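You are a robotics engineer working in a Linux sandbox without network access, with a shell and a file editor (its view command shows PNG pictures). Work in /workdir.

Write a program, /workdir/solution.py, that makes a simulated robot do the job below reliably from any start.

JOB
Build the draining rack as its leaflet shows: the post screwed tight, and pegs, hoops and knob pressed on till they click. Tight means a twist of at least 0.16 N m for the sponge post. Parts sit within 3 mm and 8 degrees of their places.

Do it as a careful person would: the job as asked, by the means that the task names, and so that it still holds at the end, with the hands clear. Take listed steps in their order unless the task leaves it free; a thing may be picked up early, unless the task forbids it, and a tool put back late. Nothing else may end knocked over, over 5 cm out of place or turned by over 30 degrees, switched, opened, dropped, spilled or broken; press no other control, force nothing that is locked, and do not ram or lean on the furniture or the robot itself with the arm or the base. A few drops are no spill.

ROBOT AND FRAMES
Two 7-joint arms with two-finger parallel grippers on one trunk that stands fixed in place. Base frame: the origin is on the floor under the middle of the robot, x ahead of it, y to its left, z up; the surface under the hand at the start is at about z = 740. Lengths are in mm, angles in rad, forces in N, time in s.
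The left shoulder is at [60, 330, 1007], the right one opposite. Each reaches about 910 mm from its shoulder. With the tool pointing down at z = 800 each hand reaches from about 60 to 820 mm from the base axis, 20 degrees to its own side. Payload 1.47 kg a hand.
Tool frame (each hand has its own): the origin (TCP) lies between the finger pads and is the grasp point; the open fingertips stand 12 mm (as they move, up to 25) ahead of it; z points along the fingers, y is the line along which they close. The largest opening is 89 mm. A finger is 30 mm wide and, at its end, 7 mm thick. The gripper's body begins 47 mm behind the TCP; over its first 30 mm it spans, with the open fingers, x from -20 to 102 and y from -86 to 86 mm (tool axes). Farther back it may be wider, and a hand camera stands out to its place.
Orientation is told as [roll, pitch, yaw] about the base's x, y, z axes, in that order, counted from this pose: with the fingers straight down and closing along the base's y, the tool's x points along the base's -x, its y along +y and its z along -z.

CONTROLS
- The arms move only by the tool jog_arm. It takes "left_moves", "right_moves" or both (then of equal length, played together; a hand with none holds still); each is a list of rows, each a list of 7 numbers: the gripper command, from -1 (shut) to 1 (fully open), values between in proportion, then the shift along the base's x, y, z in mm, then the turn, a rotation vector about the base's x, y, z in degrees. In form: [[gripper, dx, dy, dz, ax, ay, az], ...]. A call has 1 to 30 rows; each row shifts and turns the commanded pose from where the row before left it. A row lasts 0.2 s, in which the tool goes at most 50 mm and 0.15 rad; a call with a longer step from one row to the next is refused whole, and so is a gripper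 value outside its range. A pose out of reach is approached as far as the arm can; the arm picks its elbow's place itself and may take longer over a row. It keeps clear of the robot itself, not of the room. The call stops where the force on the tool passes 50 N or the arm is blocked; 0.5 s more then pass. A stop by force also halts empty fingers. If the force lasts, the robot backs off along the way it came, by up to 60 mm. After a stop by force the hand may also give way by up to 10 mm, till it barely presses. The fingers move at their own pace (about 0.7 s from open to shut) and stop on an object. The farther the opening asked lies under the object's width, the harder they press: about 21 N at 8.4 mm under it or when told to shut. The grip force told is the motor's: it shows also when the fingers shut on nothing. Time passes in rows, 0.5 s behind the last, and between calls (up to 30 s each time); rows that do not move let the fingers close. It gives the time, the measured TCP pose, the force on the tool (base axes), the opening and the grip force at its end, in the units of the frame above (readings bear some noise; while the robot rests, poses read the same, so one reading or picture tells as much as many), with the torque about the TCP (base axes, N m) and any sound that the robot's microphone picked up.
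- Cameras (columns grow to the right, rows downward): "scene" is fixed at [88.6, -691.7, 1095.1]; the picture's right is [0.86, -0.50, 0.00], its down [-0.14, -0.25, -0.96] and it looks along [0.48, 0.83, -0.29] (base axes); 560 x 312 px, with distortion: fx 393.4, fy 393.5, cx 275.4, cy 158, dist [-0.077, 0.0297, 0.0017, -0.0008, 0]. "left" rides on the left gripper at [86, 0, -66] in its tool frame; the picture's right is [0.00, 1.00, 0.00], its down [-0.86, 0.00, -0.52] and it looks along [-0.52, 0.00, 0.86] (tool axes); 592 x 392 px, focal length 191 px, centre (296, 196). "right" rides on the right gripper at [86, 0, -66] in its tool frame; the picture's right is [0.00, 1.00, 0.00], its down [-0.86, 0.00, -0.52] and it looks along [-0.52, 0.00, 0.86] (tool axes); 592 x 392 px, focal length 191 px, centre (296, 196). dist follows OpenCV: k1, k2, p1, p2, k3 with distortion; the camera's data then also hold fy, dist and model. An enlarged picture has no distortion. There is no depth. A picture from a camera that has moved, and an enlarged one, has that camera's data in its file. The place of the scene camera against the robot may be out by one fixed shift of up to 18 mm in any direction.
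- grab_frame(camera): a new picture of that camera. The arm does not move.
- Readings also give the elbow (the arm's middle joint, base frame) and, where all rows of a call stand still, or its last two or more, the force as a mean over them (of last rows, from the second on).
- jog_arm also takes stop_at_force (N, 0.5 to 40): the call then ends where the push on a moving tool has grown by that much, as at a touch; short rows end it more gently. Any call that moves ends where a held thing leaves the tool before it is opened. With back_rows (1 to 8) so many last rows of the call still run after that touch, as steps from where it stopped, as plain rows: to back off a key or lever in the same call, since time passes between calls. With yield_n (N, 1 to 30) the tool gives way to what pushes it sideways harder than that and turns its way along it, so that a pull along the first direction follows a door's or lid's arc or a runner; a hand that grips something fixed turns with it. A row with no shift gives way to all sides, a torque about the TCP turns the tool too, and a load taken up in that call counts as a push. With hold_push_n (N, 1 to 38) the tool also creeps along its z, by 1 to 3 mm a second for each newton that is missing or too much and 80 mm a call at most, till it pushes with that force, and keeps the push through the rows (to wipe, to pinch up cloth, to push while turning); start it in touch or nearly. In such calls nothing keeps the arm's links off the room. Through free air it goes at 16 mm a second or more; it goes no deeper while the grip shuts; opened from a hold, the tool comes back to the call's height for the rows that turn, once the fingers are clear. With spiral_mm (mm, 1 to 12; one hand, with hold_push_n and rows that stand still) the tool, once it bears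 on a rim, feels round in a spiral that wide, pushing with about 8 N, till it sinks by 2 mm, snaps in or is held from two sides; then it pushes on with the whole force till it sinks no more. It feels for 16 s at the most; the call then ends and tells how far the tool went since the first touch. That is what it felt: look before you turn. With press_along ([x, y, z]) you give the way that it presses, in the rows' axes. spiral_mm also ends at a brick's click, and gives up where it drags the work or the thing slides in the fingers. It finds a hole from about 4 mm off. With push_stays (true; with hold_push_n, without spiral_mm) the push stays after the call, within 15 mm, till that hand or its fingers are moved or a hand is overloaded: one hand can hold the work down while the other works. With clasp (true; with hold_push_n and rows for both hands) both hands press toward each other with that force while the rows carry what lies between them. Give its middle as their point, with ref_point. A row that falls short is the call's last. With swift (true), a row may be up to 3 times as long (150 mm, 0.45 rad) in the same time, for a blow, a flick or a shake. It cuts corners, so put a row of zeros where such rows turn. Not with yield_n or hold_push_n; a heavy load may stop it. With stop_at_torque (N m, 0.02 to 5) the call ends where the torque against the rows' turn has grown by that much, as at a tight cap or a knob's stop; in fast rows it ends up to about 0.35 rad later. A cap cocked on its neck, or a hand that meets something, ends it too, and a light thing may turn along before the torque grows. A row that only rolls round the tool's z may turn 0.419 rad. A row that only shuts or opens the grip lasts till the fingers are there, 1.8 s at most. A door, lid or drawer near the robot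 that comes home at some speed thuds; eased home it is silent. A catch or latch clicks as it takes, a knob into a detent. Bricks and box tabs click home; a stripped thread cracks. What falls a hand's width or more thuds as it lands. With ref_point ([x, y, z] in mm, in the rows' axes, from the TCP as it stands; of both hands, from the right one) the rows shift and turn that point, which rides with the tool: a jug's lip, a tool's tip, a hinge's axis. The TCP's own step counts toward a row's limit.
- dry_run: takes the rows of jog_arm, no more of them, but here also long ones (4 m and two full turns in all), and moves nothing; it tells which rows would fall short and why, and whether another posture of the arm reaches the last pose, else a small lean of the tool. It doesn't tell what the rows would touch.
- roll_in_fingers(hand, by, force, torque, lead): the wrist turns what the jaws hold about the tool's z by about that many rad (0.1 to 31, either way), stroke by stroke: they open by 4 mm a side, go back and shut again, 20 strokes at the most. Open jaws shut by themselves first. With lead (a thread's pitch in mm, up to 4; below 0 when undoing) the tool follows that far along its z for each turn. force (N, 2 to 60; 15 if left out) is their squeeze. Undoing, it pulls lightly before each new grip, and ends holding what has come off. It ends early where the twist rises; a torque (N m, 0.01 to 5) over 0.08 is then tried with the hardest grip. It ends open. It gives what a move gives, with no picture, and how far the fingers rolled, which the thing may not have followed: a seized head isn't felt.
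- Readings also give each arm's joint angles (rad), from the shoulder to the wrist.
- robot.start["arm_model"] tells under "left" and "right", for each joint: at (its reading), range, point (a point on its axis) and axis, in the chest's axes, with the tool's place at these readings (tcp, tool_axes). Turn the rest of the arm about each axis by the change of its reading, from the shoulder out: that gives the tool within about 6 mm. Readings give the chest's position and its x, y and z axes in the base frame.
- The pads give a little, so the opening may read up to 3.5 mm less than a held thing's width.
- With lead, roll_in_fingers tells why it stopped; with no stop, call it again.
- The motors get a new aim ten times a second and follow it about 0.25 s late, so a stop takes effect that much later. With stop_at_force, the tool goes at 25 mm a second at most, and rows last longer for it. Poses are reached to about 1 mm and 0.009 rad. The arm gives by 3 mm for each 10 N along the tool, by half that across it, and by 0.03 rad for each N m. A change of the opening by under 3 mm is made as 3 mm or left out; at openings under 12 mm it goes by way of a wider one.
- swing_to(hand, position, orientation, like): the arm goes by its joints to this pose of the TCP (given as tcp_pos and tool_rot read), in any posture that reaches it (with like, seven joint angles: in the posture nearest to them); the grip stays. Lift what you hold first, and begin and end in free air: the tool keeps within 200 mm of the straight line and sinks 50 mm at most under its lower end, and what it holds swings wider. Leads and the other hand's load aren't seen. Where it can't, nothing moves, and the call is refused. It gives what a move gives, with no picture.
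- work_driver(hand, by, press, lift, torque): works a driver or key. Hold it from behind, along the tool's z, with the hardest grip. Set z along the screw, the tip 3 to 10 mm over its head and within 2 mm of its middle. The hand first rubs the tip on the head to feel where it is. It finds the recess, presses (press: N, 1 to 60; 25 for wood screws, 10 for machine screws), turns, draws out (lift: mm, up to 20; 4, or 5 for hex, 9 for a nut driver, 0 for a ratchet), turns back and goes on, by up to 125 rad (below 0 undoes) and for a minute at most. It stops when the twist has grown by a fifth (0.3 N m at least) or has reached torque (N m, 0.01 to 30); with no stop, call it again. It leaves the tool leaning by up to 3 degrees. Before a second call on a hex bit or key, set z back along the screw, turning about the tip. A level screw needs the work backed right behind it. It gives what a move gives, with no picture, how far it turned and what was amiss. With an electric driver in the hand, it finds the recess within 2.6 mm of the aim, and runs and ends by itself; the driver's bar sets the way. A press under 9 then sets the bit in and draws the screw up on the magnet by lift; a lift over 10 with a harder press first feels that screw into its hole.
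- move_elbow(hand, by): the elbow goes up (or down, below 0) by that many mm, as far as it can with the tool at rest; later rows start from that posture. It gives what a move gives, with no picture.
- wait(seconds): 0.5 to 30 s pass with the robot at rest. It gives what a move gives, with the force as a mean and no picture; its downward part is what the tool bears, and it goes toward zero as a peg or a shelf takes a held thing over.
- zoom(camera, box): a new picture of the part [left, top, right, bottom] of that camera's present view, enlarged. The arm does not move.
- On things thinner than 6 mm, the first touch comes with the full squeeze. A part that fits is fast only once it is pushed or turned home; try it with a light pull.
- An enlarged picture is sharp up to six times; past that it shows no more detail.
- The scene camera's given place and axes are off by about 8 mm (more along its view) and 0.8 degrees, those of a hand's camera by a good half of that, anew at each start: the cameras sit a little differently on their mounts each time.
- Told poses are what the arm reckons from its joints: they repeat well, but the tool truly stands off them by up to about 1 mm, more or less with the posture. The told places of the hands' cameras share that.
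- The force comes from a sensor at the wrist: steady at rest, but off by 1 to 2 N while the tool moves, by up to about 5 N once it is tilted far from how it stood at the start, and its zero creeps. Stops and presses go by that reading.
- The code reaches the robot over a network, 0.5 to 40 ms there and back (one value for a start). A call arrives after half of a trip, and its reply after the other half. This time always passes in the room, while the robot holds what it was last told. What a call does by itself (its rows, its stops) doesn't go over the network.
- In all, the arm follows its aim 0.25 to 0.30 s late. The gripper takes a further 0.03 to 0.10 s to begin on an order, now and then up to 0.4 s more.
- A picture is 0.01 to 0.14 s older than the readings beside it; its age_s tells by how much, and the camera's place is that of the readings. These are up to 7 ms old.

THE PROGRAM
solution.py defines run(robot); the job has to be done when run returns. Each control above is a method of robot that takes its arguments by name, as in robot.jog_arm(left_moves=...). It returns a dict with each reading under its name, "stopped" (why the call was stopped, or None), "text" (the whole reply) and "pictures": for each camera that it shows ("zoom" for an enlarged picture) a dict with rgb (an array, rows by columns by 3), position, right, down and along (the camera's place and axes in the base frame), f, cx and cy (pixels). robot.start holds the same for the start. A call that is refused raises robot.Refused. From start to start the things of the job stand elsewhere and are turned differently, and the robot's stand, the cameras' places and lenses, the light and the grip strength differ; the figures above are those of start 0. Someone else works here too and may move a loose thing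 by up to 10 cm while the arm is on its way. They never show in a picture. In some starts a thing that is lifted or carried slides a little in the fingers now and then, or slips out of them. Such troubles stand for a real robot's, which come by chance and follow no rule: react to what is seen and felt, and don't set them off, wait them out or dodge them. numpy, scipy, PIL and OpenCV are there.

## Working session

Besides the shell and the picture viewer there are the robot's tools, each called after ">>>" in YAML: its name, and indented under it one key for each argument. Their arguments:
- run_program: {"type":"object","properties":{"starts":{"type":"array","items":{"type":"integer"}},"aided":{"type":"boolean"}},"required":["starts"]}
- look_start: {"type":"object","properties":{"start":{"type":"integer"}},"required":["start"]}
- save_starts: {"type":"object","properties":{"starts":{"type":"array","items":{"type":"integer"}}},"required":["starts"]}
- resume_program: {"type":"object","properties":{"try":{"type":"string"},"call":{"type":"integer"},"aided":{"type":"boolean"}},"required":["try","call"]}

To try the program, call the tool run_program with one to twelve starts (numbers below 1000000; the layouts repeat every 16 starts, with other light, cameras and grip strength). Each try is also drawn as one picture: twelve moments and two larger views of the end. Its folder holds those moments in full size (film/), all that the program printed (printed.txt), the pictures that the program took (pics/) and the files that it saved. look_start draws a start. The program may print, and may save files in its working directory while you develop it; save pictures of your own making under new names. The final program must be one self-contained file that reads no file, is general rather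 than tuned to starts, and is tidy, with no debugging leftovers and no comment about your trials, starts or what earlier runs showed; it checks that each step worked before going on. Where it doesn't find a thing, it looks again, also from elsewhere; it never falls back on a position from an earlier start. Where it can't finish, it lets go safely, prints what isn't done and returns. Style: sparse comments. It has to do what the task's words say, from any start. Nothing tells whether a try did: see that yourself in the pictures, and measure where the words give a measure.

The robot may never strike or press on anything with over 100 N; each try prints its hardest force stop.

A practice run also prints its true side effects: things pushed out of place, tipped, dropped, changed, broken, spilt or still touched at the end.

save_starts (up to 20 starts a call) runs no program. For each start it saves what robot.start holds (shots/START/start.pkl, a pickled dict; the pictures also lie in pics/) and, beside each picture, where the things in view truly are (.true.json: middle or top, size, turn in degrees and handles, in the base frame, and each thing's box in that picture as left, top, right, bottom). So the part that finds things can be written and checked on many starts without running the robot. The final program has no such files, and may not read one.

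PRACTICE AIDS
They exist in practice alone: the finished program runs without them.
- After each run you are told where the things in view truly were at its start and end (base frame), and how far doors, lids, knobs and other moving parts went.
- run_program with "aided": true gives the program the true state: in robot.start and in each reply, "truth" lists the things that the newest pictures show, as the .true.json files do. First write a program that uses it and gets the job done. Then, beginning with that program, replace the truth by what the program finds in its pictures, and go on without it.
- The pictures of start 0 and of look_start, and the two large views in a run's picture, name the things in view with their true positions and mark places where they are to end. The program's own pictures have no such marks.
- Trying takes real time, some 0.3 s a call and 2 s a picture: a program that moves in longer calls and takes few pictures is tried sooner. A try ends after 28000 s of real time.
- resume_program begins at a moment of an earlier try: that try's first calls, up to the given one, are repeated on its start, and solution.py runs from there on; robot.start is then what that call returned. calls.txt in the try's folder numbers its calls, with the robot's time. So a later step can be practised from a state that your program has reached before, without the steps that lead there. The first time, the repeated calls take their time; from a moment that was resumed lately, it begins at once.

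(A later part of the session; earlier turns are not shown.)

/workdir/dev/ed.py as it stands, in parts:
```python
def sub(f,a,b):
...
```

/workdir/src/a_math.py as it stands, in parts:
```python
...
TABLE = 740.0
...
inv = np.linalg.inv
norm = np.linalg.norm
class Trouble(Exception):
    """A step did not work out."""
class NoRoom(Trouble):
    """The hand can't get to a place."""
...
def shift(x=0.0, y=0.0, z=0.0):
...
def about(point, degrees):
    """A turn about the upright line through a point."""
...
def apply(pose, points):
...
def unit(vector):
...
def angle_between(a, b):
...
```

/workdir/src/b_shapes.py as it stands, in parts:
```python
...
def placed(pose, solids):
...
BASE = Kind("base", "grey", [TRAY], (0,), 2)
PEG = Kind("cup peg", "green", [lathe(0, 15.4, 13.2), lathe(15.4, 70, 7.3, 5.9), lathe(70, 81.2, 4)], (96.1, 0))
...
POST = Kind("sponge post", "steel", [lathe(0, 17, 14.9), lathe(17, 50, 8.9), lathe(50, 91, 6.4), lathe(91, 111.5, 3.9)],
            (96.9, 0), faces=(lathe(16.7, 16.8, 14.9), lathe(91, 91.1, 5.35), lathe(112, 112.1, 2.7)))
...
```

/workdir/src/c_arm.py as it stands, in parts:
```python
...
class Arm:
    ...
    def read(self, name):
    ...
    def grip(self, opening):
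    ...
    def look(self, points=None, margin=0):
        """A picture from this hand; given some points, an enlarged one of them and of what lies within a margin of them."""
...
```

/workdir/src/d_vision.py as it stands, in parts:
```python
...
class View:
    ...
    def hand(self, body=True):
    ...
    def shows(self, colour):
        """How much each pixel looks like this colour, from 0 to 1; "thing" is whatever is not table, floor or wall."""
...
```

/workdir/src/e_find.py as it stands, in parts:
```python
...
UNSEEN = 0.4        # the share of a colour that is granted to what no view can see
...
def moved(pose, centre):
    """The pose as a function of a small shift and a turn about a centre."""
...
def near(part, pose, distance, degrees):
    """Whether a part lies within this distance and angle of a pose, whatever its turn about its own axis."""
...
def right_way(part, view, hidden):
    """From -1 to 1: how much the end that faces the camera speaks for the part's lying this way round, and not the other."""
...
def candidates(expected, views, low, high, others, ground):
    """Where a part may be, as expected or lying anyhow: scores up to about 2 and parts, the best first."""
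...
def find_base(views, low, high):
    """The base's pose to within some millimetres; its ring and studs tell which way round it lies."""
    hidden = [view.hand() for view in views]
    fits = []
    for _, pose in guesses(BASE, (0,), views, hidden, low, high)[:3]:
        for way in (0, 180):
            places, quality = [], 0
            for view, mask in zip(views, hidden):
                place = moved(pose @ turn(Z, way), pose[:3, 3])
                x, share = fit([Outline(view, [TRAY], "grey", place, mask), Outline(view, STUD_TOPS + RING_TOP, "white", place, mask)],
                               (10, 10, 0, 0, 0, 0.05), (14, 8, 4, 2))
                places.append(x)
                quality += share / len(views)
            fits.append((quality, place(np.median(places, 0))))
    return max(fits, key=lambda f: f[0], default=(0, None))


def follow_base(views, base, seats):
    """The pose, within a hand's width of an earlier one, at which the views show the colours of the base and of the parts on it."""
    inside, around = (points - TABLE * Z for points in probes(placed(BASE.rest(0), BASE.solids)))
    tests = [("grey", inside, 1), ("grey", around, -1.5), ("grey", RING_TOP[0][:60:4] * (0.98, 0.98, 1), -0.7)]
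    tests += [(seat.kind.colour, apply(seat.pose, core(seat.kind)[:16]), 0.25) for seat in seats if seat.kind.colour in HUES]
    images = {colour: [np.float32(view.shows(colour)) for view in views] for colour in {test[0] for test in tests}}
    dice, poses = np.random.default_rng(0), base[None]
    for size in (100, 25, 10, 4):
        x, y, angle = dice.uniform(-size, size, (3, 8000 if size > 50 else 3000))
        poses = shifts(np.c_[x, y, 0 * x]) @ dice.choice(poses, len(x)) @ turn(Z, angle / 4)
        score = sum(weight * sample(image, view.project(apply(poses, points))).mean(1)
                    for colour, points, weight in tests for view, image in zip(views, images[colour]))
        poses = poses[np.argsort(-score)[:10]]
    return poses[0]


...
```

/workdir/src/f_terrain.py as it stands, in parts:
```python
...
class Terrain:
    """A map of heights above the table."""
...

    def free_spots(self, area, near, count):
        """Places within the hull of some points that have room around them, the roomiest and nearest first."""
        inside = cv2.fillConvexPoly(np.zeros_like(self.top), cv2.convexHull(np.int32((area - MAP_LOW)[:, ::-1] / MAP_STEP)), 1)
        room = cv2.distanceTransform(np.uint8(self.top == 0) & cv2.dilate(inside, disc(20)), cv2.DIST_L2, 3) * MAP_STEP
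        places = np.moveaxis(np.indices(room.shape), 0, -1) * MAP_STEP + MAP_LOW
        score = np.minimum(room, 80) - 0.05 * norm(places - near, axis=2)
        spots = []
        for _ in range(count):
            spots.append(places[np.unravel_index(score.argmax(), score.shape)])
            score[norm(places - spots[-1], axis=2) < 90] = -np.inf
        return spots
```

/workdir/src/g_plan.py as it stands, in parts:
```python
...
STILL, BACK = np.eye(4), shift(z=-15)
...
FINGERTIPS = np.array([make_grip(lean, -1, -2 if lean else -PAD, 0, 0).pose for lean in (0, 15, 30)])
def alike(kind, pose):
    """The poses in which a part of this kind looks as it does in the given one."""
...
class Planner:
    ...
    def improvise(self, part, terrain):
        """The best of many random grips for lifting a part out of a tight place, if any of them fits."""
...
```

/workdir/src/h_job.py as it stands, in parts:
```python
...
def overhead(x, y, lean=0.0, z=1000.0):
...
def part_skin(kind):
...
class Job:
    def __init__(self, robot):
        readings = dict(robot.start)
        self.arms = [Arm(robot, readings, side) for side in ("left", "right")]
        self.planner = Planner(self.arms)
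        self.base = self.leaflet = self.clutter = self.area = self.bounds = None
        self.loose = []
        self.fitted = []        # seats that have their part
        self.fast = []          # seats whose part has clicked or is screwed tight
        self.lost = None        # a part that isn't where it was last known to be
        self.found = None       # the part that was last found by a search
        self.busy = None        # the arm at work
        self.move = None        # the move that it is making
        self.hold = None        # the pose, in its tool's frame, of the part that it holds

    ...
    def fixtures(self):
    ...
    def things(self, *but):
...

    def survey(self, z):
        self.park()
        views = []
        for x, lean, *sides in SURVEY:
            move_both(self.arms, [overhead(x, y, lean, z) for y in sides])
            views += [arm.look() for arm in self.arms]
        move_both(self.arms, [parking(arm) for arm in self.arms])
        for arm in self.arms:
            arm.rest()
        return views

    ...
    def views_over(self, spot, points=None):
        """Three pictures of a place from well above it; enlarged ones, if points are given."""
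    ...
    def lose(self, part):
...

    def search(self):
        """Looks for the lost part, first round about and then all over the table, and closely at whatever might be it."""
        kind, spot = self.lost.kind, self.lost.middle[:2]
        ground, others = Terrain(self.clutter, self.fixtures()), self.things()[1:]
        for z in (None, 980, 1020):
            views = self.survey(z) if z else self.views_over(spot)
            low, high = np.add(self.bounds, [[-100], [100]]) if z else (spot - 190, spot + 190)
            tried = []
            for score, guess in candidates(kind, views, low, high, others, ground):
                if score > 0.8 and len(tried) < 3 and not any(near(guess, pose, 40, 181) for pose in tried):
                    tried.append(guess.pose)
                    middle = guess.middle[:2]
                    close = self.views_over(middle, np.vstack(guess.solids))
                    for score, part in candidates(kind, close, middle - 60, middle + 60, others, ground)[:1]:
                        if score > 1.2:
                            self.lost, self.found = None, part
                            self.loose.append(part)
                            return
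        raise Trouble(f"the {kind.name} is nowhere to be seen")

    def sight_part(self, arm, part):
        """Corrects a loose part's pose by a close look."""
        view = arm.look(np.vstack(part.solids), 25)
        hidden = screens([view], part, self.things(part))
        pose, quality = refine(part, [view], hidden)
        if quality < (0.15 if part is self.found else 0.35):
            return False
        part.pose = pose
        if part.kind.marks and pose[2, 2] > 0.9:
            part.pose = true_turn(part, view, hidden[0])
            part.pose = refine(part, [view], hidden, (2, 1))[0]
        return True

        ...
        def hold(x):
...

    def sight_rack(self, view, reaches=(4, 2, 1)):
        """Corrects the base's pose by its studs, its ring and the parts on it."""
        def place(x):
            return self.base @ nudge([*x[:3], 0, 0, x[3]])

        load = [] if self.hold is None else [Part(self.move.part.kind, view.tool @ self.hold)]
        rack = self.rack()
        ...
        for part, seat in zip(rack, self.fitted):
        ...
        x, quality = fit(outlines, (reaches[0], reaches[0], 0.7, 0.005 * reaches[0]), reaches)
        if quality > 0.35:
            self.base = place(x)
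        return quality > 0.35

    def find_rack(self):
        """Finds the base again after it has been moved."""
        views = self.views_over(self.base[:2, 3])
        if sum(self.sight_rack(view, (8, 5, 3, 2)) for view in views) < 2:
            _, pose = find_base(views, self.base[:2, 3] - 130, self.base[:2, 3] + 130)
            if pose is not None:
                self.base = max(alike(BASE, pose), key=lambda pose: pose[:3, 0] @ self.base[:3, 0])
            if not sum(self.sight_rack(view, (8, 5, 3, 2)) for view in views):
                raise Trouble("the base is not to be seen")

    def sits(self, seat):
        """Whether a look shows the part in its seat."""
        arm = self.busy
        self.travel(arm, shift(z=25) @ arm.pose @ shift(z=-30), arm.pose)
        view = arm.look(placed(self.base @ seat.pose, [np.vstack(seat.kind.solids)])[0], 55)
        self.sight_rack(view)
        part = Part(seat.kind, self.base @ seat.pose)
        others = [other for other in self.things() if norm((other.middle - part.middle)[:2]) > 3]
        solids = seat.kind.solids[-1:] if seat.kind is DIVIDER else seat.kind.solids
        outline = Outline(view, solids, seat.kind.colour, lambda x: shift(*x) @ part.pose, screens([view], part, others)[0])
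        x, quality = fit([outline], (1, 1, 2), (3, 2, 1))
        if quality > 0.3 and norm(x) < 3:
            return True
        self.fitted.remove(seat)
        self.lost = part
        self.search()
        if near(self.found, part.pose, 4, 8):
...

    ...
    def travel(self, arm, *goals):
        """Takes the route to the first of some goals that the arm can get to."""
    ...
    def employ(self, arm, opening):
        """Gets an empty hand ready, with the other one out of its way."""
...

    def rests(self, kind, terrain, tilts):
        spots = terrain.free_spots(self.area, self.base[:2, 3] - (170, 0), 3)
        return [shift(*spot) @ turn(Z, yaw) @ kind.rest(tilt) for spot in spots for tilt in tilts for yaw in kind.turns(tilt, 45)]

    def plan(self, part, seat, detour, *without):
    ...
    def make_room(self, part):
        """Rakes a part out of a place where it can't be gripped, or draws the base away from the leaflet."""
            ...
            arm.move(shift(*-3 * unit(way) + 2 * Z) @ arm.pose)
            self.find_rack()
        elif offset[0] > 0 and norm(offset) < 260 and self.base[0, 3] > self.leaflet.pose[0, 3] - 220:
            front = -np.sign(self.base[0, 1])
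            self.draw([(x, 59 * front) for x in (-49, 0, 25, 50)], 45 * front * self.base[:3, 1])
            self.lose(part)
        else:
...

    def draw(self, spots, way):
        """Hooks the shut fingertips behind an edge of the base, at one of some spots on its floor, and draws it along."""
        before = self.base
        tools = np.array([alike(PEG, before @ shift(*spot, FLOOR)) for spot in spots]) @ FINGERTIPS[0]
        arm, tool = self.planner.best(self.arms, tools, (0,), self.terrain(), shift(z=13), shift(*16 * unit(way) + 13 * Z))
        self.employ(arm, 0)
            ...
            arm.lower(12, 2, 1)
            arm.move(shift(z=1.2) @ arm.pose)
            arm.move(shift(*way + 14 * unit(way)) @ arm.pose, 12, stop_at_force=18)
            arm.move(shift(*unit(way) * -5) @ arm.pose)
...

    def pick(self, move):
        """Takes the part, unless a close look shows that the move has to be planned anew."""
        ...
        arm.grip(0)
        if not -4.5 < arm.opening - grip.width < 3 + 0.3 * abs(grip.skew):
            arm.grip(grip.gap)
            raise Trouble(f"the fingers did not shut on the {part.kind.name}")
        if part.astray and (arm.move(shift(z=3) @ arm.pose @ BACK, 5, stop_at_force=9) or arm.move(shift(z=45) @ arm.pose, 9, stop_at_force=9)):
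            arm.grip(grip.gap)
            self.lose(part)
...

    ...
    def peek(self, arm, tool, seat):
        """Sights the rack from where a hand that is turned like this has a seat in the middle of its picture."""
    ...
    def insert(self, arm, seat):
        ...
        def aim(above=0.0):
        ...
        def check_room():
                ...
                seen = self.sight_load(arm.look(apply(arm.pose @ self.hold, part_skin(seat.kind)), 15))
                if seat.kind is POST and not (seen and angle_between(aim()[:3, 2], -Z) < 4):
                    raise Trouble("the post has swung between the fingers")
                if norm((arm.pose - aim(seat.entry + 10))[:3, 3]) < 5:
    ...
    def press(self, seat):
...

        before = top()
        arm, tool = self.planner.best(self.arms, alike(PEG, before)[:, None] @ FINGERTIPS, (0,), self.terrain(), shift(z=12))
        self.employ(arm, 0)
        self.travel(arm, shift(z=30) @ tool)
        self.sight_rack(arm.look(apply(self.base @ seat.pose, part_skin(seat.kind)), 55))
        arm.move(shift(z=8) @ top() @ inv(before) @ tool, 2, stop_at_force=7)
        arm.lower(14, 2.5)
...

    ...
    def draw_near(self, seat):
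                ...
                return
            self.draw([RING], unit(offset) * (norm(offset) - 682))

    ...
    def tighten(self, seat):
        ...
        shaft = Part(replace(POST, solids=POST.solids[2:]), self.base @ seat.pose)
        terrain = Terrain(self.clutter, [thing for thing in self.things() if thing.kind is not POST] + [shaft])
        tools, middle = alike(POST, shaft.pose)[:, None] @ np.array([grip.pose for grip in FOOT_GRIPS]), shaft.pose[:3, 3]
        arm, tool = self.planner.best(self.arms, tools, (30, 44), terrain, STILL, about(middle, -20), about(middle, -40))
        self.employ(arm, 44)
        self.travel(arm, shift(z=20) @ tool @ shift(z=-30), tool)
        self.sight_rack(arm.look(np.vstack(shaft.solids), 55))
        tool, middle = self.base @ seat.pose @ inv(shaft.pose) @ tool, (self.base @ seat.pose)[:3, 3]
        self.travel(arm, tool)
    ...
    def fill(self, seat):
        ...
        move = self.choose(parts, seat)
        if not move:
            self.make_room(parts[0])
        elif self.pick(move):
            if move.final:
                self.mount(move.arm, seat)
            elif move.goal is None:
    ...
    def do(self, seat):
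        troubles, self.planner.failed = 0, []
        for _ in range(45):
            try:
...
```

```bash
cd /workdir; grep -n "def choose" -A 22 src/h_job.py; cat dev/hooks.py; cat dev/drop.py; cat dev/env.py; cat dev/ed.py dev/lg.sh dev/sm.py build.sh
```

```text
272:    def choose(self, parts, seat):
273-        """The best next move for filling a seat. If every part for it is hemmed in: moving a neighbour, or any grip that fits."""
274-        for detour, most in ((False, 6), (True, 30)):
275-            move = min((self.plan(part, seat, detour) for part in parts), key=lambda move: move.cost)
276-            if move.cost < most:
277-                return move
278-        for part in parts:
279-            neighbours = sorted((other for other in self.loose if other is not part), key=lambda other: norm(other.middle - part.middle))
280-            for count, other in enumerate(neighbours[:2 if part.astray else 5], 1):
281-                if np.isfinite(self.plan(part, seat, True, *neighbours[:count]).cost):
282-                    rests = self.rests(other.kind, self.terrain(), other.kind.tilts[:1])
283-                    move = self.planner.plan(other, self.terrain(other), self.busy, None, rests)
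284-                    if np.isfinite(move.cost):
285-                        return move
286-        return next(filter(None, (self.planner.improvise(part, self.terrain(part)) for part in parts)), None)
287-
288-    def make_room(self, part):
289-        """Rakes a part out of a place where it can't be gripped, or draws the base away from the leaflet."""
290-        ground = Terrain(self.clutter, [thing for thing in self.things(part) if thing.pose[2, 3] < TABLE + 50])
291-        stroke = self.planner.stroke(part, self.terrain(part), ground)
292-        offset = part.middle - self.base[:3, 3]
293-        if stroke and (offset[0] < 81 or norm(stroke[2]) > 30):
294-            arm, tool, way = stroke


# ---- dev hooks
import pickle as _pk, time as _time, traceback as _tb, sys as _sys
np.set_printoptions(precision=1, suppress=True, linewidth=200)
_log = open('log.txt', 'w'); _n = [0]; _J = [None]; _print = print
def L(*a):
    _print(f"[{_n[0]} {_J[0].arms[0].readings['t']:.0f}]", *a, file=_log, flush=True)
def print(*a):
    L('PRINT', *a)
    if str(a[0]).startswith(('The rack', 'Stopped', 'While')): _print(f"[{_n[0]}]", *[str(x)[:70] for x in a])
def _wrap(cls, name, before=None, after=None):
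    f = getattr(cls, name)
    def g(self, *a, **k):
        if before: before(self, *a, **k)
        r = f(self, *a, **k)
        if after: after(self, r, *a, **k)
        return r
    setattr(cls, name, g)
def _state(j):
    return dict(base=j.base, leaflet=j.leaflet and j.leaflet.pose, loose=[(p.kind.name, p.pose) for p in j.loose], astray=[p.askew for p in j.loose],
                fitted=[STEPS.index(s) for s in j.fitted], fast=[STEPS.index(s) for s in j.fast], lost=j.lost and (j.lost.kind.name, j.lost.pose),
                hold=j.hold, area=j.area, bounds=j.bounds, busy=j.busy and j.busy.side,
                move=j.move and (j.move.part.kind.name, dict(j.move.grip.__dict__)), call=_n[0],
                arms={a.side: dict(stand=a.stand, mount=a.mount, drift=a.drift, white=a.white, asked=a.asked, home=a.home) for a in j.arms},
                readings={k: v for k, v in j.arms[0].readings.items() if k not in ('pictures', 'text', 'truth', 'arm_model')})
def _called(arm, r, name, **k):
    _n[0] += 1
    if 'pictures' in r and name in ('zoom', 'grab_frame'):
        p = dict(list(r['pictures'].values())[0]); p['rgb'] = cv2.imencode('.png', p['rgb'])[1]
        f = _sys._getframe(); st = []
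        while f: st.append(f.f_code.co_name); f = f.f_back
        with open('views.pkl', 'ab') as o: _pk.dump(dict(pic=p, side=arm.side, state=_state(_J[0]), stack=[s for s in st if s not in ('g', '_called', 'call', 'look')], truth=r.get('truth')), o)
    elif name == 'dry_run':
        if 'short' in r['text']: L('   DRY', len(k[arm.side + '_moves']), r['text'][26:][-170:])
    elif name == 'swing_to': L('   SWING', arm.read('joint angles'))
    elif name == 'move_elbow': L('   ELBOW', arm.read('elbow'), arm.read('joint angles'))
    else:
        s = arm.side; opts = {a[:9]: b for a, b in k.items() if not a.endswith('moves') and a != 'press_along'}
        if name != 'wait' and opts and opts != {'stop_at_f': 7} or r.get('stopped') or r.get('heard'):
            L('   ', s[0], len(k.get(s + '_moves', ())), *[f'{a}={b}' for a, b in opts.items()], arm.pose[:3, 3], 'F', arm.read('contact_force'), 'w', arm.opening, (r.get('stopped') or '')[:170].replace('the force on the tool changed by as much as was asked', 'TOUCH').replace('stopped in ', '').split('; the commanded')[0], r.get('heard') or '')
_wrap(Arm, 'call', after=_called)
_wrap(Arm, 'twist', after=lambda a, r, p: L('    twist %.3f' % r, 'roll %.2f' % a.roll))
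_wrap(Arm, 'grip', after=lambda a, r, w: L('    grip %.0f' % w, a.opening, a.read('finger_force'), a.pose[:3, 3], a.read('contact_force')))
_wrap(Job, '__init__', after=lambda j, r, robot: _J.__setitem__(0, j))
def _move(j, m, *a):
    if not m: return L('NO MOVE')
    g = m.grip
    L('MOVE', m.part.kind.name, m.part.middle, m.arm.side, 'lean %.0f%s skew %d' % (angle_between(g.pose[:3, 2], -Z), '+' if g.pose[2, 0] > -.01 else '-', g.skew), 'cost %.1f' % m.cost, 'final' if m.final else 'IMPROVISED' if m.goal is None else m.goal[:3, 3])
_wrap(Job, 'choose', after=_move)
_wrap(Planner, 'stroke', after=lambda p, r, *a: L('  stroke', r and (r[0].side, r[1][:3, 3], r[1][:3, 2], r[2])))
_wrap(Job, 'find_rack', after=lambda j, r: L('  base', j.base[:3, 3], np.degrees(np.arctan2(j.base[1, 0], j.base[0, 0])).round(1)))
def _dump(j, seat):
    with open('states.pkl', 'ab') as o: _pk.dump(dict(_state(j), step=STEPS.index(seat), clutter=cv2.imencode('.png', j.clutter)[1], model={a.side: (a.zero, a.limits, a.pivots, a.axes, a.tool, a.lens['f']) for a in j.arms}), o)
_seat = [None]
def _step(j, seat):
    _seat[0] = seat; L('STEP', STEPS.index(seat), seat.kind.name)
_wrap(Job, 'do', before=_step)
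for _name in ('survey', 'search', 'find_rack', 'put_down', 'set_aside', 'insert', 'press', 'screw', 'tighten', 'draw_near', 'draw', 'make_room'):
    _wrap(Job, _name, before=lambda j, *a, _name=_name, **k: L(' ' + _name))
for _name in ('fill', 'search', 'sits'):
    _wrap(Job, _name, before=lambda j, *a: _dump(j, _seat[0]))
_wrap(Job, 'get_bearings', after=lambda j, r: L('stock', j.base[:2, 3], [(p.kind.name.split()[-1], *p.middle[:2].round().astype(int).tolist()) for p in j.loose]))
_wrap(Job, 'search', after=lambda j, r: print('found', j.found.kind.name, j.found.middle, j.found.pose[:3, 2] * 10, j.found.astray, j.found.askew))
_wrap(Job, 'sits', after=lambda j, r, seat: r or print('NOT SITTING', seat.kind.name))
_cand = candidates
def candidates(*a):
    r = _cand(*a); L('  candidates', [('%.2f' % s, p.middle.round().tolist(), (p.pose[:3, 2] * 10).round().tolist(), int(p.askew)) for s, p in r[:4]]); return r
_fit = fit; _last = []
def fit(outlines, spread, reaches=(4, 2, 1), start=0.0):
    x, q = _fit(outlines, spread, reaches, start); f = _sys._getframe(1); who = f.f_code.co_name
    if who == 'refine': who = f.f_back.f_code.co_name
    if who == 'sight_load': _last.append(q)
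    elif who.startswith(('sight', 'sits', 'peek')): L('  ', who, 'q %.2f' % q, 'n', sum(len(o.points) for o in outlines), np.where(np.array(spread) < .3, np.degrees(x), x)[np.array(spread) > 0])
    return x, q
_sl = Job.sight_load
def _sight_load(j, view):
    h = j.hold; _last.clear(); r = _sl(j, view); c = j.move.grip.centre; d = inv(h @ c) @ j.hold @ c
    L('   sight_load q %.2f/%.2f' % (_last[0], max(_last)), d[:3, 3], np.degrees(Rotation.from_matrix(d[:3, :3]).as_rotvec())); return r
Job.sight_load = _sight_load
def _rel(arm):
    j = _J[0]; seat = _seat[0]
    if j.hold is None or j.base is None: return arm.pose[:3, 3]
    p = arm.pose @ j.hold; return np.r_[(p - j.base @ seat.pose)[:3, 3], np.degrees(p[:2, 2])]
_bear = Arm.bear; _jog = Arm.jog; _trace = []
def bear(arm, force, depth):
    a = _rel(arm); _trace[:] = [1]; _bear(arm, force, depth)
    L('    bear', force, a, '->', _rel(arm), 'F', arm.read('contact_force') - arm.idle, arm.heard); L('       ', *_trace[1:]); _trace.clear()
def jog(arm, rows, **k):
    r = _jog(arm, rows, **k)
    if _trace: f = arm.read('contact_force') - arm.idle; _trace.append('%.1f:%.0f(%.1f)' % (_rel(arm)[2] % 100, f[2], norm(f[:2])))
    return r
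Arm.bear, Arm.jog = bear, jog
_sr = Job.sight_rack
def _sight_rack(j, view, *a):
    r = _sr(j, view, *a); seat = _seat[0]
    if _sys._getframe(1).f_code.co_name == 'sits' and seat.kind in (PEG, HOOP):
        part = Part(seat.kind, j.base @ seat.pose); others = [o for o in j.things() if norm((o.middle - part.middle)[:2]) > 3]
        x, q = _fit([Outline(view, seat.kind.solids, seat.kind.colour, moved(part.pose, part.pose[:3, 3]), screens([view], part, others)[0])], (.3, .3, 1, .05, .05, 0), (5, 3, 2, 1))
        L('   TILT q %.2f' % q, x[:3], np.degrees([x[4], -x[3]]))
    return r
Job.sight_rack = _sight_rack
_run = run
def run(robot):
    t0 = _time.time()
    try: dev_run(robot) if 'dev_run' in globals() else _run(robot)
    except Exception: _print(_tb.format_exc()[-250:]); L(_tb.format_exc())
    _print('wall %.0f sim %.0f' % (_time.time() - t0, _J[0].arms[0].readings['t']))


# ---- dev: lets go of parts on purpose, to practise the recovery
_dice = np.random.default_rng(); _dropped = set(); _jog2 = Arm.jog
def _dropping(arm, rows, **k):
    j = _J[0]; seat = _seat[0]
    if j.hold is not None and j.move.final and len(rows) > 7 and not k and seat not in _dropped and _sys._getframe(1).f_code.co_name == 'travel':
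        _dropped.add(seat)
        if _dice.random() < (0.4 if STEPS.index(seat) < 12 else 0.8):
            at = int(len(rows) * _dice.uniform(0.55, 1.0)); L('PRINT DROP')
            rows = [list(r) for r in rows] + [[-1, 0, 0, 0, 0, 0, 0] for _ in range(9)]
            for r in rows[max(at - 2, 0):at + 2]: r[0] = min(arm.opening + 14, 89) / 44.5 - 1
    return _jog2(arm, rows, **k)
Arm.jog = _dropping
_do = Job.do
def _do_on(j, seat):
    try: _do(j, seat)
    except Trouble as t:
        print('Stopped', t); j.let_go(); j.lost = None; j.loose = [p for p in j.loose if not p.astray]
Job.do = _do_on
import glob,sys,types,pickle,time
sys.path.insert(0,'/workdir/dev')
for _f in sorted(glob.glob('/workdir/src/[a-z]_*.py')): exec(compile(open(_f).read(),_f,'exec'))
from mont import mont
np.set_printoptions(precision=2,suppress=True,linewidth=190)
KINDS={k.name:k for k in KIT}
class FakeArm:
    def __init__(s,side,st=None,opening=89):
        s.side=side; s.mount=s.stand=np.eye(4); s.white=None; s.opening=opening
        if st: s.__dict__.update(st)
def pickles(path):
    out=[]
    with open(path,'rb') as f:
        while True:
            try: out.append(pickle.load(f))
            except EOFError: return out
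def rundir(run): return glob.glob(f'/workdir/runs/{run}*')[0]
_E={}
def load_views(run,c0=0,c1=1e9,keep=lambda e:True):
    if run not in _E: _E.clear(); _E[run]=pickles(rundir(run)+'/views.pkl')
    E=_E[run]; last=E[-1]['state']; V=[]
    for e in E:
        if not(c0<=e["state"]["call"]<=c1 and keep(e)): continue
        st=e['state']; s=e['side']; p=dict(e['pic']); p['rgb']=cv2.imdecode(p['rgb'],1)
        a=FakeArm(s,last['arms'][s],st['readings'][s+'_grip_width']); v=View(a,p); v.state=st; v.stack=e['stack']; v.truth=e['truth']; v.call=st['call']; V.append(v)
    return V
def fake_job(st):
    j=Job.__new__(Job); j.base=st['base']; j.leaflet=Part(LEAFLET,st['leaflet']); j.loose=[Part(KINDS[n],p) for n,p in st['loose']]
    j.fitted=[STEPS[i] for i in st['fitted']]; j.hold=st['hold']; j.found=j.lost=None; j.fast=[]; j.area=st['area']; j.bounds=st['bounds']; j.move=None
    if st['move']: k=KINDS[st['move'][0]]; j.move=types.SimpleNamespace(part=Part(k,np.eye(4)),grip=Grip(**st['move'][1]) if isinstance(st['move'][1],dict) else GRIPS[k][st['move'][1]])
    return j
def draw(view,outs,xs,S=1,crop=None):
    im=cv2.resize(view.rgb[...,::-1],None,fx=S,fy=S,interpolation=cv2.INTER_CUBIC); allp=[]
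    for o,x in zip(outs,xs):
        if o.view is not view: continue
        o.match(x,1); ok=o.agrees(x); px=(view.pixels(apply(o.to_camera(x),o.points))+.5)*S-.5; allp+=list(px)
        for (u,v),k in zip(px,ok):
            if 0<=u<im.shape[1]-1 and 0<=v<im.shape[0]-1: cv2.circle(im,(int(round(u)),int(round(v))),S//3,(255,255,0) if k else (255,0,255),-1)
    if crop and allp:
        a=np.maximum(np.min(allp,0)-crop,0).astype(int); b=(np.max(allp,0)+crop).astype(int); im=im[a[1]:b[1],a[0]:b[0]]
    return im
def show_parts(view,parts,S=1,crop=None):
    return draw(view,[Outline(view,p.kind.solids,p.kind.colour,lambda x,p=p:p.pose) for p in parts],[None]*len(parts),S,crop)
def real_job(S):
    j=fake_job(S); j.clutter=cv2.imdecode(S['clutter'],0); j.arms=[]; rd=dict(S['readings'])
    for side in('left','right'):
        a=Arm.__new__(Arm); a.side=side; a.readings=rd; a.outward=1 if side=='left' else -1
        a.zero,a.limits,a.pivots,a.axes,a.tool,_=S['model'][side]; a.__dict__.update(S['arms'][side]); j.arms.append(a)
    j.planner=Planner(j.arms); j.busy=None; return j
def rack_overlay(v,j,S=2,crop=None):
    outs=[Outline(v,s,'white',lambda x:j.base) for s in(STUD_TOPS,RING_TOP)]+[Outline(v,p.kind.solids,p.kind.colour,lambda x,p=p:p.pose) for p in j.rack()]
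    if j.hold is not None: outs.append(Outline(v,j.move.part.kind.solids,j.move.part.kind.colour,lambda x:v.tool@j.hold))
    return draw(v,outs,[None]*len(outs),S,crop)

def state_at(run,call): return [s for s in pickles(rundir(run)+'/states.pkl') if s['call']<=call][-1]
def true(v,name): return [t for t in v.truth or () if name in t['name']]
def sheet(ims,cols=3,size=(592,392)):
    ims=[cv2.resize(i,size) if size else i for i in ims]; h=max(i.shape[0] for i in ims); w=max(i.shape[1] for i in ims)
    ims=[np.pad(i,((0,h-i.shape[0]),(0,w-i.shape[1]),(0,0))) for i in ims]; ims+=[ims[0]*0]*(-len(ims)%cols)
    cv2.imwrite('/tmp/m.png',np.vstack([np.hstack(ims[k:k+cols]) for k in range(0,len(ims),cols)]))

def crop(v,p,r=28,size=196):
    c=v.project(np.array(p,float)[None])[0]; k=r*v.f/apply(inv(v.pose),np.array(p,float))[2]
    M=np.array([[size/2/k,0,size/2-c[0]*size/2/k],[0,size/2/k,size/2-c[1]*size/2/k]]); im=cv2.warpAffine(v.rgb[...,::-1],M,(size,size),flags=cv2.INTER_CUBIC)
    im=np.uint8(255*(im/255)**0.7); cv2.putText(im,str(v.call),(2,12),0,.4,(255,255,255)); return im
def sub(f,a,b):
    f=[g for g in __import__('glob').glob('/workdir/src/'+f+'_*.py')][0]
    s=open(f).read(); assert s.count(a)==1,(f,a,s.count(a)); open(f,'w').write(s.replace(a,b))
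#!/bin/bash
# lg.sh RUN FROM TO [grep -v pattern]: the log between two calls
awk -F'[][ ]' -v a=$2 -v b=$3 '$2>=a && $2<=b' /workdir/runs/$1*/log.txt | grep -Ev "${4:-stock|stop_at_f=7 .*w [0-9.]+ +$}" | sed -E 's/^\[([0-9]+) [0-9]+\]/\1/; s/  */ /g; s/\[ /[/g; s/ \]/]/g; s/\. / /g; s/\.\]/]/g; s/ \((left|right) hand\)//; s/stop_at_f=/f/' | cut -c1-${W:-150}
"""sm.py RUN...: one line for each step"""
import sys,glob,re
for pat in sys.argv[1:]:
  for d in sorted(glob.glob(f'/workdir/runs/{pat}*')):
    out=[]; 
    for l in open(d+'/log.txt'):
        m=re.match(r'\[(\d+) \d+\] (.*)',l)
        if not m: continue
        c,t=m[1],m[2].strip()
        if t.startswith('STEP'): out.append(f'| {t.split()[1]}@{c}')
        elif t.startswith('MOVE'): x=re.search(r'(left|right) lean (\S+) skew (\S+)',t); out.append(x[1][0]+('I' if 'IMPRO' in t else x[2]+('s' if x[3]!='0' else '')+('' if 'final' in t else '>')))
        elif t.startswith('bear 8'): out.append('.')
        elif t.startswith('bear') and 'snap' not in t and 'click' not in t: out.append('NOCLICK')
        elif t.startswith('TILT'):
            a=[float(v) for v in t[t.rindex('[')+1:-1].split()]; n=(a[0]**2+a[1]**2)**.5
            if n>1.5: out.append('T%.1f'%n)
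        elif t.startswith('PRINT found'):
            v=[float(x) for x in re.findall(r'-?\d+\.?\d*',t)]; out.append('F(%.0f,%.0f,%.0f;%.0f)%s'%(v[0],v[1],v[2]-740,v[5],'/' if t.endswith('True') else '^' if 'True' in t else ''))
        elif t.startswith('PRINT DROP'): out.append('DROP')
        elif t.startswith('PRINT'):
            for k,w in (('slipped','slip'),('nowhere','nowhere'),('met some','met'),('not shut','noshut'),('caught','caught'),('within reach','noreach'),('not go onto','noseat'),('get through','nothru'),('no room','noroom'),('Stopped','STOP'),('NOT SIT','notsit'),('base is not','nobase')):
                if k in t: out.append('!'+w+('@'+c if w!='slip' else '')); break
            else: out.append('!'+t.split(': ')[-1][-28:].replace(' ','_'))
        elif t in('press','tighten','survey','draw'): out.append(t)
        elif t=='make_room': out.append('room')
        elif t.startswith('ELBOW'): out.append('E')
    s=' '.join(out).replace(' .','.').replace('DROP !slip','DROP'); s=re.sub(r'(?<!\S)(\S+)( \1)+(?!\S)',r'\1*',s); s=re.sub(r'\.{5,}',lambda m:'.%d'%len(m[0]),s); print(d.split('/')[-1],s)
#!/bin/bash
# ./build.sh [dev files...]: joins the sources (and any dev files) into solution.py
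cd /workdir; python3 - "$@" <<'P'
import sys,glob
parts=[open(f).read().strip('\n') for f in sorted(glob.glob('src/[a-z]_*.py'))+sys.argv[1:]]
s='\n\n\n'.join(parts)+'\n'; compile(s,'solution.py','exec'); open('solution.py','w').write(s); print(s.count('\n'),'lines')
P
```

```bash
cd /workdir; cat dev/srch.py dev/follow.py dev/mkres.py dev/sur2.py; ls; ls runs 2>/dev/null | tail -30; df -h /workdir | tail -1; free -m
```

```text
exec(open('/workdir/dev/env.py').read())
import os,itertools
ims=[]
for d in sorted(sum([glob.glob(f'/workdir/runs/{r}*') for r in sys.argv[1].split(',')],[])):
    V=[v for v in load_views(os.path.basename(d)) if 'search' in v.stack and 'survey' not in v.stack and v.f>200]; SS=pickles(d+'/states.pkl')
    for i in range(0,len(V)-2,3):
        vs=V[i:i+3]; st=vs[0].state; j=fake_job(st); kind=KINDS[st['lost'][0]]
        if len(sys.argv)>2 and not int(sys.argv[2])<=st['call']<=int(sys.argv[3]): continue
        clutter=cv2.imdecode(SS[0]['clutter'],0); ground=Terrain(clutter,j.fixtures())
        A=np.zeros((3,3)); b=np.zeros(3)
        for v in vs:
            u=unit(v.pose[:3,:3]@np.r_[(np.array(v.rgb.shape[1::-1])/2-v.centre)/v.f,1]); M=np.eye(3)-np.outer(u,u); A+=M; b+=M@v.pose[:3,3]
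        mid=np.linalg.solve(A,b)[:2]; t=time.time()
        C=candidates(kind,vs,mid-60,mid+60,j.things()[1:],ground)
        print(os.path.basename(d),st['call'],kind.name,'%.0fs'%(time.time()-t),[('%.2f'%s,p.middle.round().astype(int).tolist(),(p.pose[:3,2]*10).round().astype(int).tolist(),int(p.askew)) for s,p in C[:3]])
        if C: ims.append(show_parts(vs[0],[C[0][1]],1,30))
pickle.dump(ims,open('/tmp/ims.pkl','wb'))
exec(open('/workdir/dev/env.py').read())
rng=np.random.default_rng(1)
for run in sys.argv[1].split(','):
    V=load_views(run,0,2300,lambda e:('find_rack' in e['stack'] or 'search' in e['stack']) and 'survey' not in e['stack'] and e['pic']['f']<195); out=[]
    for i in range(0,len(V)-2,3):
        vs=V[i:i+3]; j=fake_job(vs[0].state); t=true(vs[1],'base')
        if 'find_rack' not in vs[0].stack and (j.lost is None and norm(vs[0].state['lost'][1][:2,3]-j.base[:2,3])>100 or len(out)>7): continue
        if t: T=shift(*t[0]['centre'][:2],TABLE)@turn(Z,t[0]['yaw'])
        elif 'find_rack' in vs[0].stack: continue
        else: T=j.base
        b=shift(*rng.uniform(-60,60,2))@T@turn(Z,rng.uniform(-15,15)); t0=time.time(); r=follow_base(vs,b,j.fitted); d=inv(T)@r
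        out.append('%d:%d %.0f/%.1f'%(vs[0].call,len(j.fitted),norm(d[:2,3]),np.degrees(np.arctan2(d[1,0],d[0,0]))))
    print(run,'%.1fs'%(time.time()-t0),' '.join(out[:22]))
"""mkres.py RUN CALL [last step]: writes dev/res.py, which goes on from the state saved at that call"""
import sys,glob,pickle,base64,zlib
run=glob.glob(f'/workdir/runs/{sys.argv[1]}*')[0]; S=[]
with open(run+'/states.pkl','rb') as f:
    while True:
        try: S.append(pickle.load(f))
        except EOFError: break
s=[s for s in S if s['call']<=int(sys.argv[2])][-1]; last=int(sys.argv[3]) if len(sys.argv)>3 else 17
print(run.split('/')[-1],'call',s['call'],'step',s['step'])
open('/workdir/dev/res.py','w').write(f'''
def dev_run(robot):
    import base64, zlib
    S = _pk.loads(zlib.decompress(base64.b64decode({base64.b64encode(zlib.compress(pickle.dumps(s)))!r})))
    class R:
        Refused = robot.Refused
        def __getattr__(s, n): return getattr(robot, n)
    r = R(); r.start = dict(robot.start); K = {{k.name: k for k in KIT}}
    r.start['pictures'] = {{side: dict(rgb=np.zeros((392, 592, 3)), f=S['model'][side][5]) for side in ('left', 'right')}}
    j = Job(r); _n[0] = S['call']
    for a in j.arms:
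        a.zero, a.limits, a.pivots, a.axes, a.tool, _ = S['model'][a.side]; a.__dict__.update(S['arms'][a.side])
        if S['busy'] == a.side: j.busy = a
    j.base, j.leaflet, j.area, j.bounds, j.clutter = S['base'], Part(LEAFLET, S['leaflet']), S['area'], S['bounds'], cv2.imdecode(S['clutter'], 0)
    j.loose = [Part(K[n], p, a) for (n, p), a in zip(S['loose'], S['astray'])]
    j.fitted, j.fast = [STEPS[i] for i in S['fitted']], [STEPS[i] for i in S['fast']]
    j.lost = S['lost'] and Part(K[S['lost'][0]], S['lost'][1])
    try:
        for seat in STEPS[S['step']:{last}+1]: j.do(seat)
    except Trouble as t: print('Stopped', t)
    j.let_go()
''')
from env import *
cal=pickle.load(open('sur1.pkl','rb'))
def setup(n):
    d,arms,V=views_of(n); B,c=cal[n]
    for s,a in arms.items(): a.stand,a.jaws,a.mount,a.white=c[s]
    return d,arms,V,[v for v in V if v.tag in('survey','start')],B
if __name__=='__main__':
  out={}; ims=[]
  for n in [int(a) for a in sys.argv[1:]] or range(16,32):
    d,arms,V,S,B=setup(n); parts=[Part(BASE,B),Part(LEAFLET,find_leaflet(S,B))]; t0=time.time(); s=''
    for kind,c in KIT.items():
        f=locate(kind,S,B[:2,3]-(310,390),B[:2,3]+(290,(530 if kind is not POST else 400)),parts,c); parts+=f[:c]
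        if kind in(POST,KNOB) or len(f)<c: s+=f" {kind.name.split()[-1][:4]} "+(str(f[0].middle[:2].round())+"%.2f/%.2f"%min([p.score for p in f[:c]],key=sum) if len(f)>=c else 'MISS')+(" (%s %.2f/%.2f)"%((f[c].middle[:2]-B[:2,3]).round(),*f[c].score) if len(f)>c else '')
    t1=time.time(); C=clutter_map(S,parts); t2=time.time(); T=Terrain(C,parts); t3=time.time(); sp=T.free_spots(np.array([p.middle[:2] for p in parts[2:]]),B[:2,3]-(150,0),3)
    print(n,s.replace('0.','.'),'%.1f %.1f %.2f'%(t1-t0,t2-t1,t3-t2)); out[n]=([(p.kind.name,p.pose) for p in parts],C)
    im=cv2.applyColorMap(np.uint8(np.minimum(T.top*2.,255)),cv2.COLORMAP_TURBO); im[C>0]=im[C>0]//2+100
    for p in sp: cv2.circle(im,tuple(np.int32((p-MAP_LOW)/2)[::-1].tolist()),4,(255,255,255))
    ims.append(im[::-1,::-1].copy())
  if len(out)==16: pickle.dump(out,open('sur2.pkl','wb'))
  mont(ims,4,'/tmp/m.png',.62)
build.sh
dev
pics
runs
shots
solution.py
src
start0
015_start19
016_start17
017_start18
018_start16
018_start17
018_start18
018_start20
019_start18
020_start18
020_start20
021_start17
022_start16
022_start17
022_start18
022_start20
023_start17
024_start32
024_start33
024_start34
024_start35
025_start36
025_start37
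025_start39
025_start40
026_start37
027_start39
028_start38
028_start41
028_start42
028_start43
/dev/vda        252G  4.8G   77G   6% /
               total        used        free      shared  buff/cache   available
Mem:            3984         331        3156          13         719        3652
Swap:              0           0           0
```

```bash
cd /workdir; cp -r src /tmp/src_before_edit; python3 - <<'P'
exec(open('/workdir/dev/ed.py').read())
# 1 follow_base / find_rack
sub('e','''    images = {colour: [np.float32(view.shows(colour)) for view in views] for colour in {test[0] for test in tests}}
''','''    images = {colour: [np.float32(np.where(view.hand(), UNSEEN, view.shows(colour))) for view in views]
              for colour in {test[0] for test in tests}}
''')
sub('h','''    def sight_rack(self, view, reaches=(4, 2, 1)):
        """Corrects the base's pose by its studs, its ring and the parts on it."""''','''    def sight_rack(self, view, reaches=(4, 2, 1)):
        """Corrects the base's pose by its studs, its ring and the parts on it; gives the share of them that agree, if it is enough."""''')
sub('h','''        if quality > 0.35:
            self.base = place(x)
        return quality > 0.35
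''','''        if quality < 0.35:
            return 0
        self.base = place(x)
        return quality
''')
s=open('src/h_job.py').read()
a=s.index('    def find_rack(self):'); b=s.index('    def sits(self, seat):')
s=s[:a]+'''    def find_rack(self):
        """Finds the base again after it has been moved."""
        before, spot = self.base, self.base[:2, 3]
        views = self.views_over(spot)
        starts, fits = [before, follow_base(views, before, self.fitted)], [(0.7, before)]
        starts += [pose for pose in alike(BASE, find_base(views, spot - 130, spot + 130)[1]) if pose[:3, 0] @ before[:3, 0] > 0]
        for start in starts:
            self.base = start
            quality = sum(self.sight_rack(view, (8, 5, 3, 2)) for view in views)
            fits.append((quality, self.base))
        quality, self.base = max(fits, key=lambda result: result[0])
        if self.base is before:
            raise Trouble("the base is not to be seen")

    def check_rack(self, arm, points, margin):
        """Corrects the base's pose by a close look at some points, or from farther off if that shows too little."""
        view, before, pose, opening = arm.look(points, margin), self.base, arm.pose, arm.asked
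        if not self.sight_rack(view):
            self.find_rack()
            if norm(apply(self.base @ inv(before), points) - points, axis=1).max() > 5:
                raise Trouble("the base has moved")
            self.employ(arm, opening)
            self.travel(arm, pose)
        return view

'''+s[b:]
a=s.index('    def search(self):'); b=s.index('    def sight_part(self')
s=s[:a]+'''    def search(self):
        """Looks for the lost part, first round about and then all over the table, and closely at whatever might be it."""
        spot, ground, others = self.lost.middle[:2], Terrain(self.clutter, self.fixtures()), self.things()[1:]
        best, found = 0, None
        for nearer, enough in ((None, 1.6), (0, 1.3), (150, 1.15)):
            views = self.views_over(spot) if nearer is None else self.survey(985, nearer)
            low, high = (spot - 190, spot + 190) if nearer is None else np.add(self.bounds, [[-100], [100]])
            tried = []
            for score, guess in candidates(self.lost, views, low, high, others, ground):
                if best < 1.6 and score > 0.8 and len(tried) < 4 and not any(near(guess, pose, 40, 181) for pose in tried):
                    tried.append(guess.pose)
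                    middle = guess.middle[:2]
                    close = self.views_over(middle, np.vstack(guess.solids))
                    score, part = candidates(guess, close, middle - 60, middle + 60, others, ground)[0]
                    score -= 0.4 * sum(near(part, pose, 20, 181) for pose in self.misses)
                    if score > best:
                        best, found = score, part
            if best > enough:
                self.lost, self.found = None, found
                self.loose.append(found)
                return
        raise Trouble(f"the {self.lost.kind.name} is nowhere to be seen")

'''+s[b:]
open('src/h_job.py','w').write(s)
sub('e','''    return max(fits, key=lambda f: f[0], default=(0, None))''','''    return max(fits, key=lambda f: f[0], default=(0, shift(*np.mean([low, high], 0), TABLE)))''')
sub('h','''    def survey(self, z):''','''    def survey(self, z, nearer=0):''')
sub('h','''overhead(x, y, lean, z) for y in sides''','''overhead(x - nearer, y, lean, z) for y in sides''')
sub('h','''        self.busy = None        # the arm at work''','''        self.misses = []        # poses at which the fingers found nothing
        self.busy = None        # the arm at work''')
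sub('h','''        part.pose = pose
        if part.kind.marks''','''        part.pose = pose
        if part is self.found and right_way(part, view, hidden[0]) < -0.4:
            part.pose, self.found = pose @ part.kind.overturn, None
        if part.kind.marks''')
sub('h','''        if part.kind.marks and pose[2, 2] > 0.9:''','''        if part.kind.marks and part.pose[2, 2] > 0.9:''')
sub('h','''        view = arm.look(placed(self.base @ seat.pose, [np.vstack(seat.kind.solids)])[0], 55)
        self.sight_rack(view)
''','''        view = self.check_rack(arm, apply(self.base @ seat.pose, np.vstack(seat.kind.solids)), 55)
''')
sub('h','''        self.sight_rack(arm.look(apply(self.base @ seat.pose, part_skin(seat.kind)), 55))
''','''        self.check_rack(arm, apply(self.base @ seat.pose, part_skin(seat.kind)), 55)
''')
sub('h','''        self.sight_rack(arm.look(np.vstack(shaft.solids), 55))
''','''        self.check_rack(arm, np.vstack(shaft.solids), 55)
''')
sub('h','''                self.find_rack()
                check_room()
''','''                self.find_rack()
                check_room()
                self.peek(arm, aim(), seat)
''')
sub('h','''                if seat.kind is POST and not (seen and angle_between(aim()[:3, 2], -Z) < 4):
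                    raise Trouble("the post has swung between the fingers")''','''                if seat.kind is POST and not (seen and angle_between(aim()[:3, 2], -Z) < 4 and abs(self.hold[0, 3]) < 3):
                    raise Trouble("the post has shifted between the fingers")''')
sub('h','''        if not -4.5 < arm.opening - grip.width < 3 + 0.3 * abs(grip.skew):
            arm.grip(grip.gap)
''','''        if not -4.5 < arm.opening - grip.width < 3 + 0.3 * abs(grip.skew):
            self.misses += [part.pose] * (arm.opening < 1.5)
            self.lose(part)
            arm.grip(grip.gap)
''')
# 6 clearing
sub('f','''    def free_spots(self, area, near, count):
        """Places within the hull of some points that have room around them, the roomiest and nearest first."""''','''    def free_spots(self, area, near, count, avoid=()):
        """Places within the hull of some points that have room around them and are far from some others, the best first."""''')
sub('f','''        score = np.minimum(room, 80) - 0.05''','''        for spot in avoid:
            room = np.minimum(room, np.maximum(norm(places - spot[:2], axis=2) / 2.5, 1))
        score = np.minimum(room, 80) - 0.05''')
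sub('h','''    def rests(self, kind, terrain, tilts):
        spots = terrain.free_spots(self.area, self.base[:2, 3] - (170, 0), 3)
''','''    def rests(self, kind, terrain, tilts, avoid=()):
        spots = terrain.free_spots(self.area, self.base[:2, 3] - (170, 0), 3, avoid)
''')
s=open('src/h_job.py').read()
a=s.index('    def choose(self'); b=s.index('    def make_room(self')
s=s[:a]+'''    def clearing(self, spots, parts, possible):
        """A move that takes one of some parts away from some spots, where something is only possible without it."""
        def distance(part):
            return min(norm((part.middle - spot)[:2]) for spot in spots) - 2 * (part.middle[2] - TABLE)

        blocking = sorted(parts, key=distance)[:5]
        if not (blocking and possible(blocking)):
            return None
        for part in blocking[::-1]:
            others = [other for other in blocking if other is not part]
            if others and possible(others):
                blocking = others
        for part in blocking:
            terrain = self.terrain(part)
            move = self.planner.plan(part, terrain, self.busy, None, self.rests(part.kind, terrain, part.kind.tilts[:2], spots))
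            move = move if np.isfinite(move.cost) else part.astray and self.planner.improvise(part, terrain)
            if move:
                return move
        return None

    def choose(self, parts, seat):
        """The best next move for filling a seat. If every part for it is hemmed in: moving a neighbour, or any grip that fits."""
        for detour, most in ((False, 6), (True, 30)):
            move = min((self.plan(part, seat, detour) for part in parts), key=lambda move: move.cost)
            if move.cost < most:
                return move
        for part in parts:
            move = self.clearing([part.middle, (self.base @ seat.pose)[:3, 3]], [other for other in self.loose if other is not part],
                                 lambda without: self.plan(part, seat, True, *without).cost < 30)
            if move:
                return move
        return next(filter(None, (self.planner.improvise(part, self.terrain(part)) for part in parts)), None)

    def reach(self, things, tools, openings, *stages):
        """The best arm and tool pose for a motion among some things. A loose part that is in its way has to be moved first."""
        def best(without=()):
            terrain = Terrain(self.clutter, [thing for thing in things if thing not in without])
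            with suppress(NoRoom):
                return self.planner.best(self.arms, tools, openings, terrain, *stages)

        choice = best()
        if choice:
            return choice
        move = self.clearing([tools.reshape(-1, 4, 4)[:, :3, 3].mean(0)], self.loose, best)
        if move:
            self.carry(move)
        raise NoRoom(f"the {move.part.kind.name} was in the way" if move else "there is no room for the hand")

'''+s[b:]
open('src/h_job.py','w').write(s)
sub('h','''self.planner.best(self.arms, tools, (0,), self.terrain(), shift(z=13), shift(*16 * unit(way) + 13 * Z))''','''self.reach(self.things(), tools, (0,), shift(z=13), shift(*16 * unit(way) + 13 * Z))''')
sub('h','''self.planner.best(self.arms, alike(PEG, before)[:, None] @ FINGERTIPS, (0,), self.terrain(), shift(z=12))''','''self.reach(self.things(), alike(PEG, before)[:, None] @ FINGERTIPS, (0,), shift(z=12))''')
sub('h','''        terrain = Terrain(self.clutter, [thing for thing in self.things() if thing.kind is not POST] + [shaft])
''','''        things = [thing for thing in self.things() if thing.kind is not POST] + [shaft]
''')
sub('h','''self.planner.best(self.arms, tools, (30, 44), terrain, STILL, about(middle, -20), about(middle, -40))''','''self.reach(things, tools, (30, 44), STILL, about(middle, -20), about(middle, -40))''')
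sub('h','''        if not move:
            self.make_room(parts[0])
        elif self.pick(move):
            if move.final:
''','''        if move:
            self.carry(move, seat)
        else:
            self.make_room(parts[0])

    def carry(self, move, seat=None):
        if self.pick(move):
            if move.final:
''')
# 7 draw
sub('h','''    def draw(self, spots, way):
        """Hooks the shut fingertips behind an edge of the base, at one of some spots on its floor, and draws it along."""''','''    def draw(self, spots, way, lift):
        """Hooks the shut fingertips behind an edge of the base, this far over one of some spots on its floor, and draws it along."""''')
sub('h','''            arm.move(shift(z=1.2) @ arm.pose)
            arm.move(shift(*way + 14 * unit(way)) @ arm.pose, 12, stop_at_force=18)''','''            arm.move(shift(z=lift) @ arm.pose)
            arm.move(shift(*way + 14 * unit(way) + min(lift, 0) * Z) @ arm.pose, 12, stop_at_force=18)''')
sub('h','''45 * front * self.base[:3, 1])''','''45 * front * self.base[:3, 1], -1.5)''')
sub('h','''(norm(offset) - 682))''','''(norm(offset) - 682), 1.2)''')
sub('h','''        for _ in range(45):''','''        for _ in range(32):''')
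P
grep -n "lift" src/h_job.py
```

```text
366:    def draw(self, spots, way, lift):
376:            arm.move(shift(z=lift) @ arm.pose)
377:            arm.move(shift(*way + 14 * unit(way) + min(lift, 0) * Z) @ arm.pose, 12, stop_at_force=18)
```

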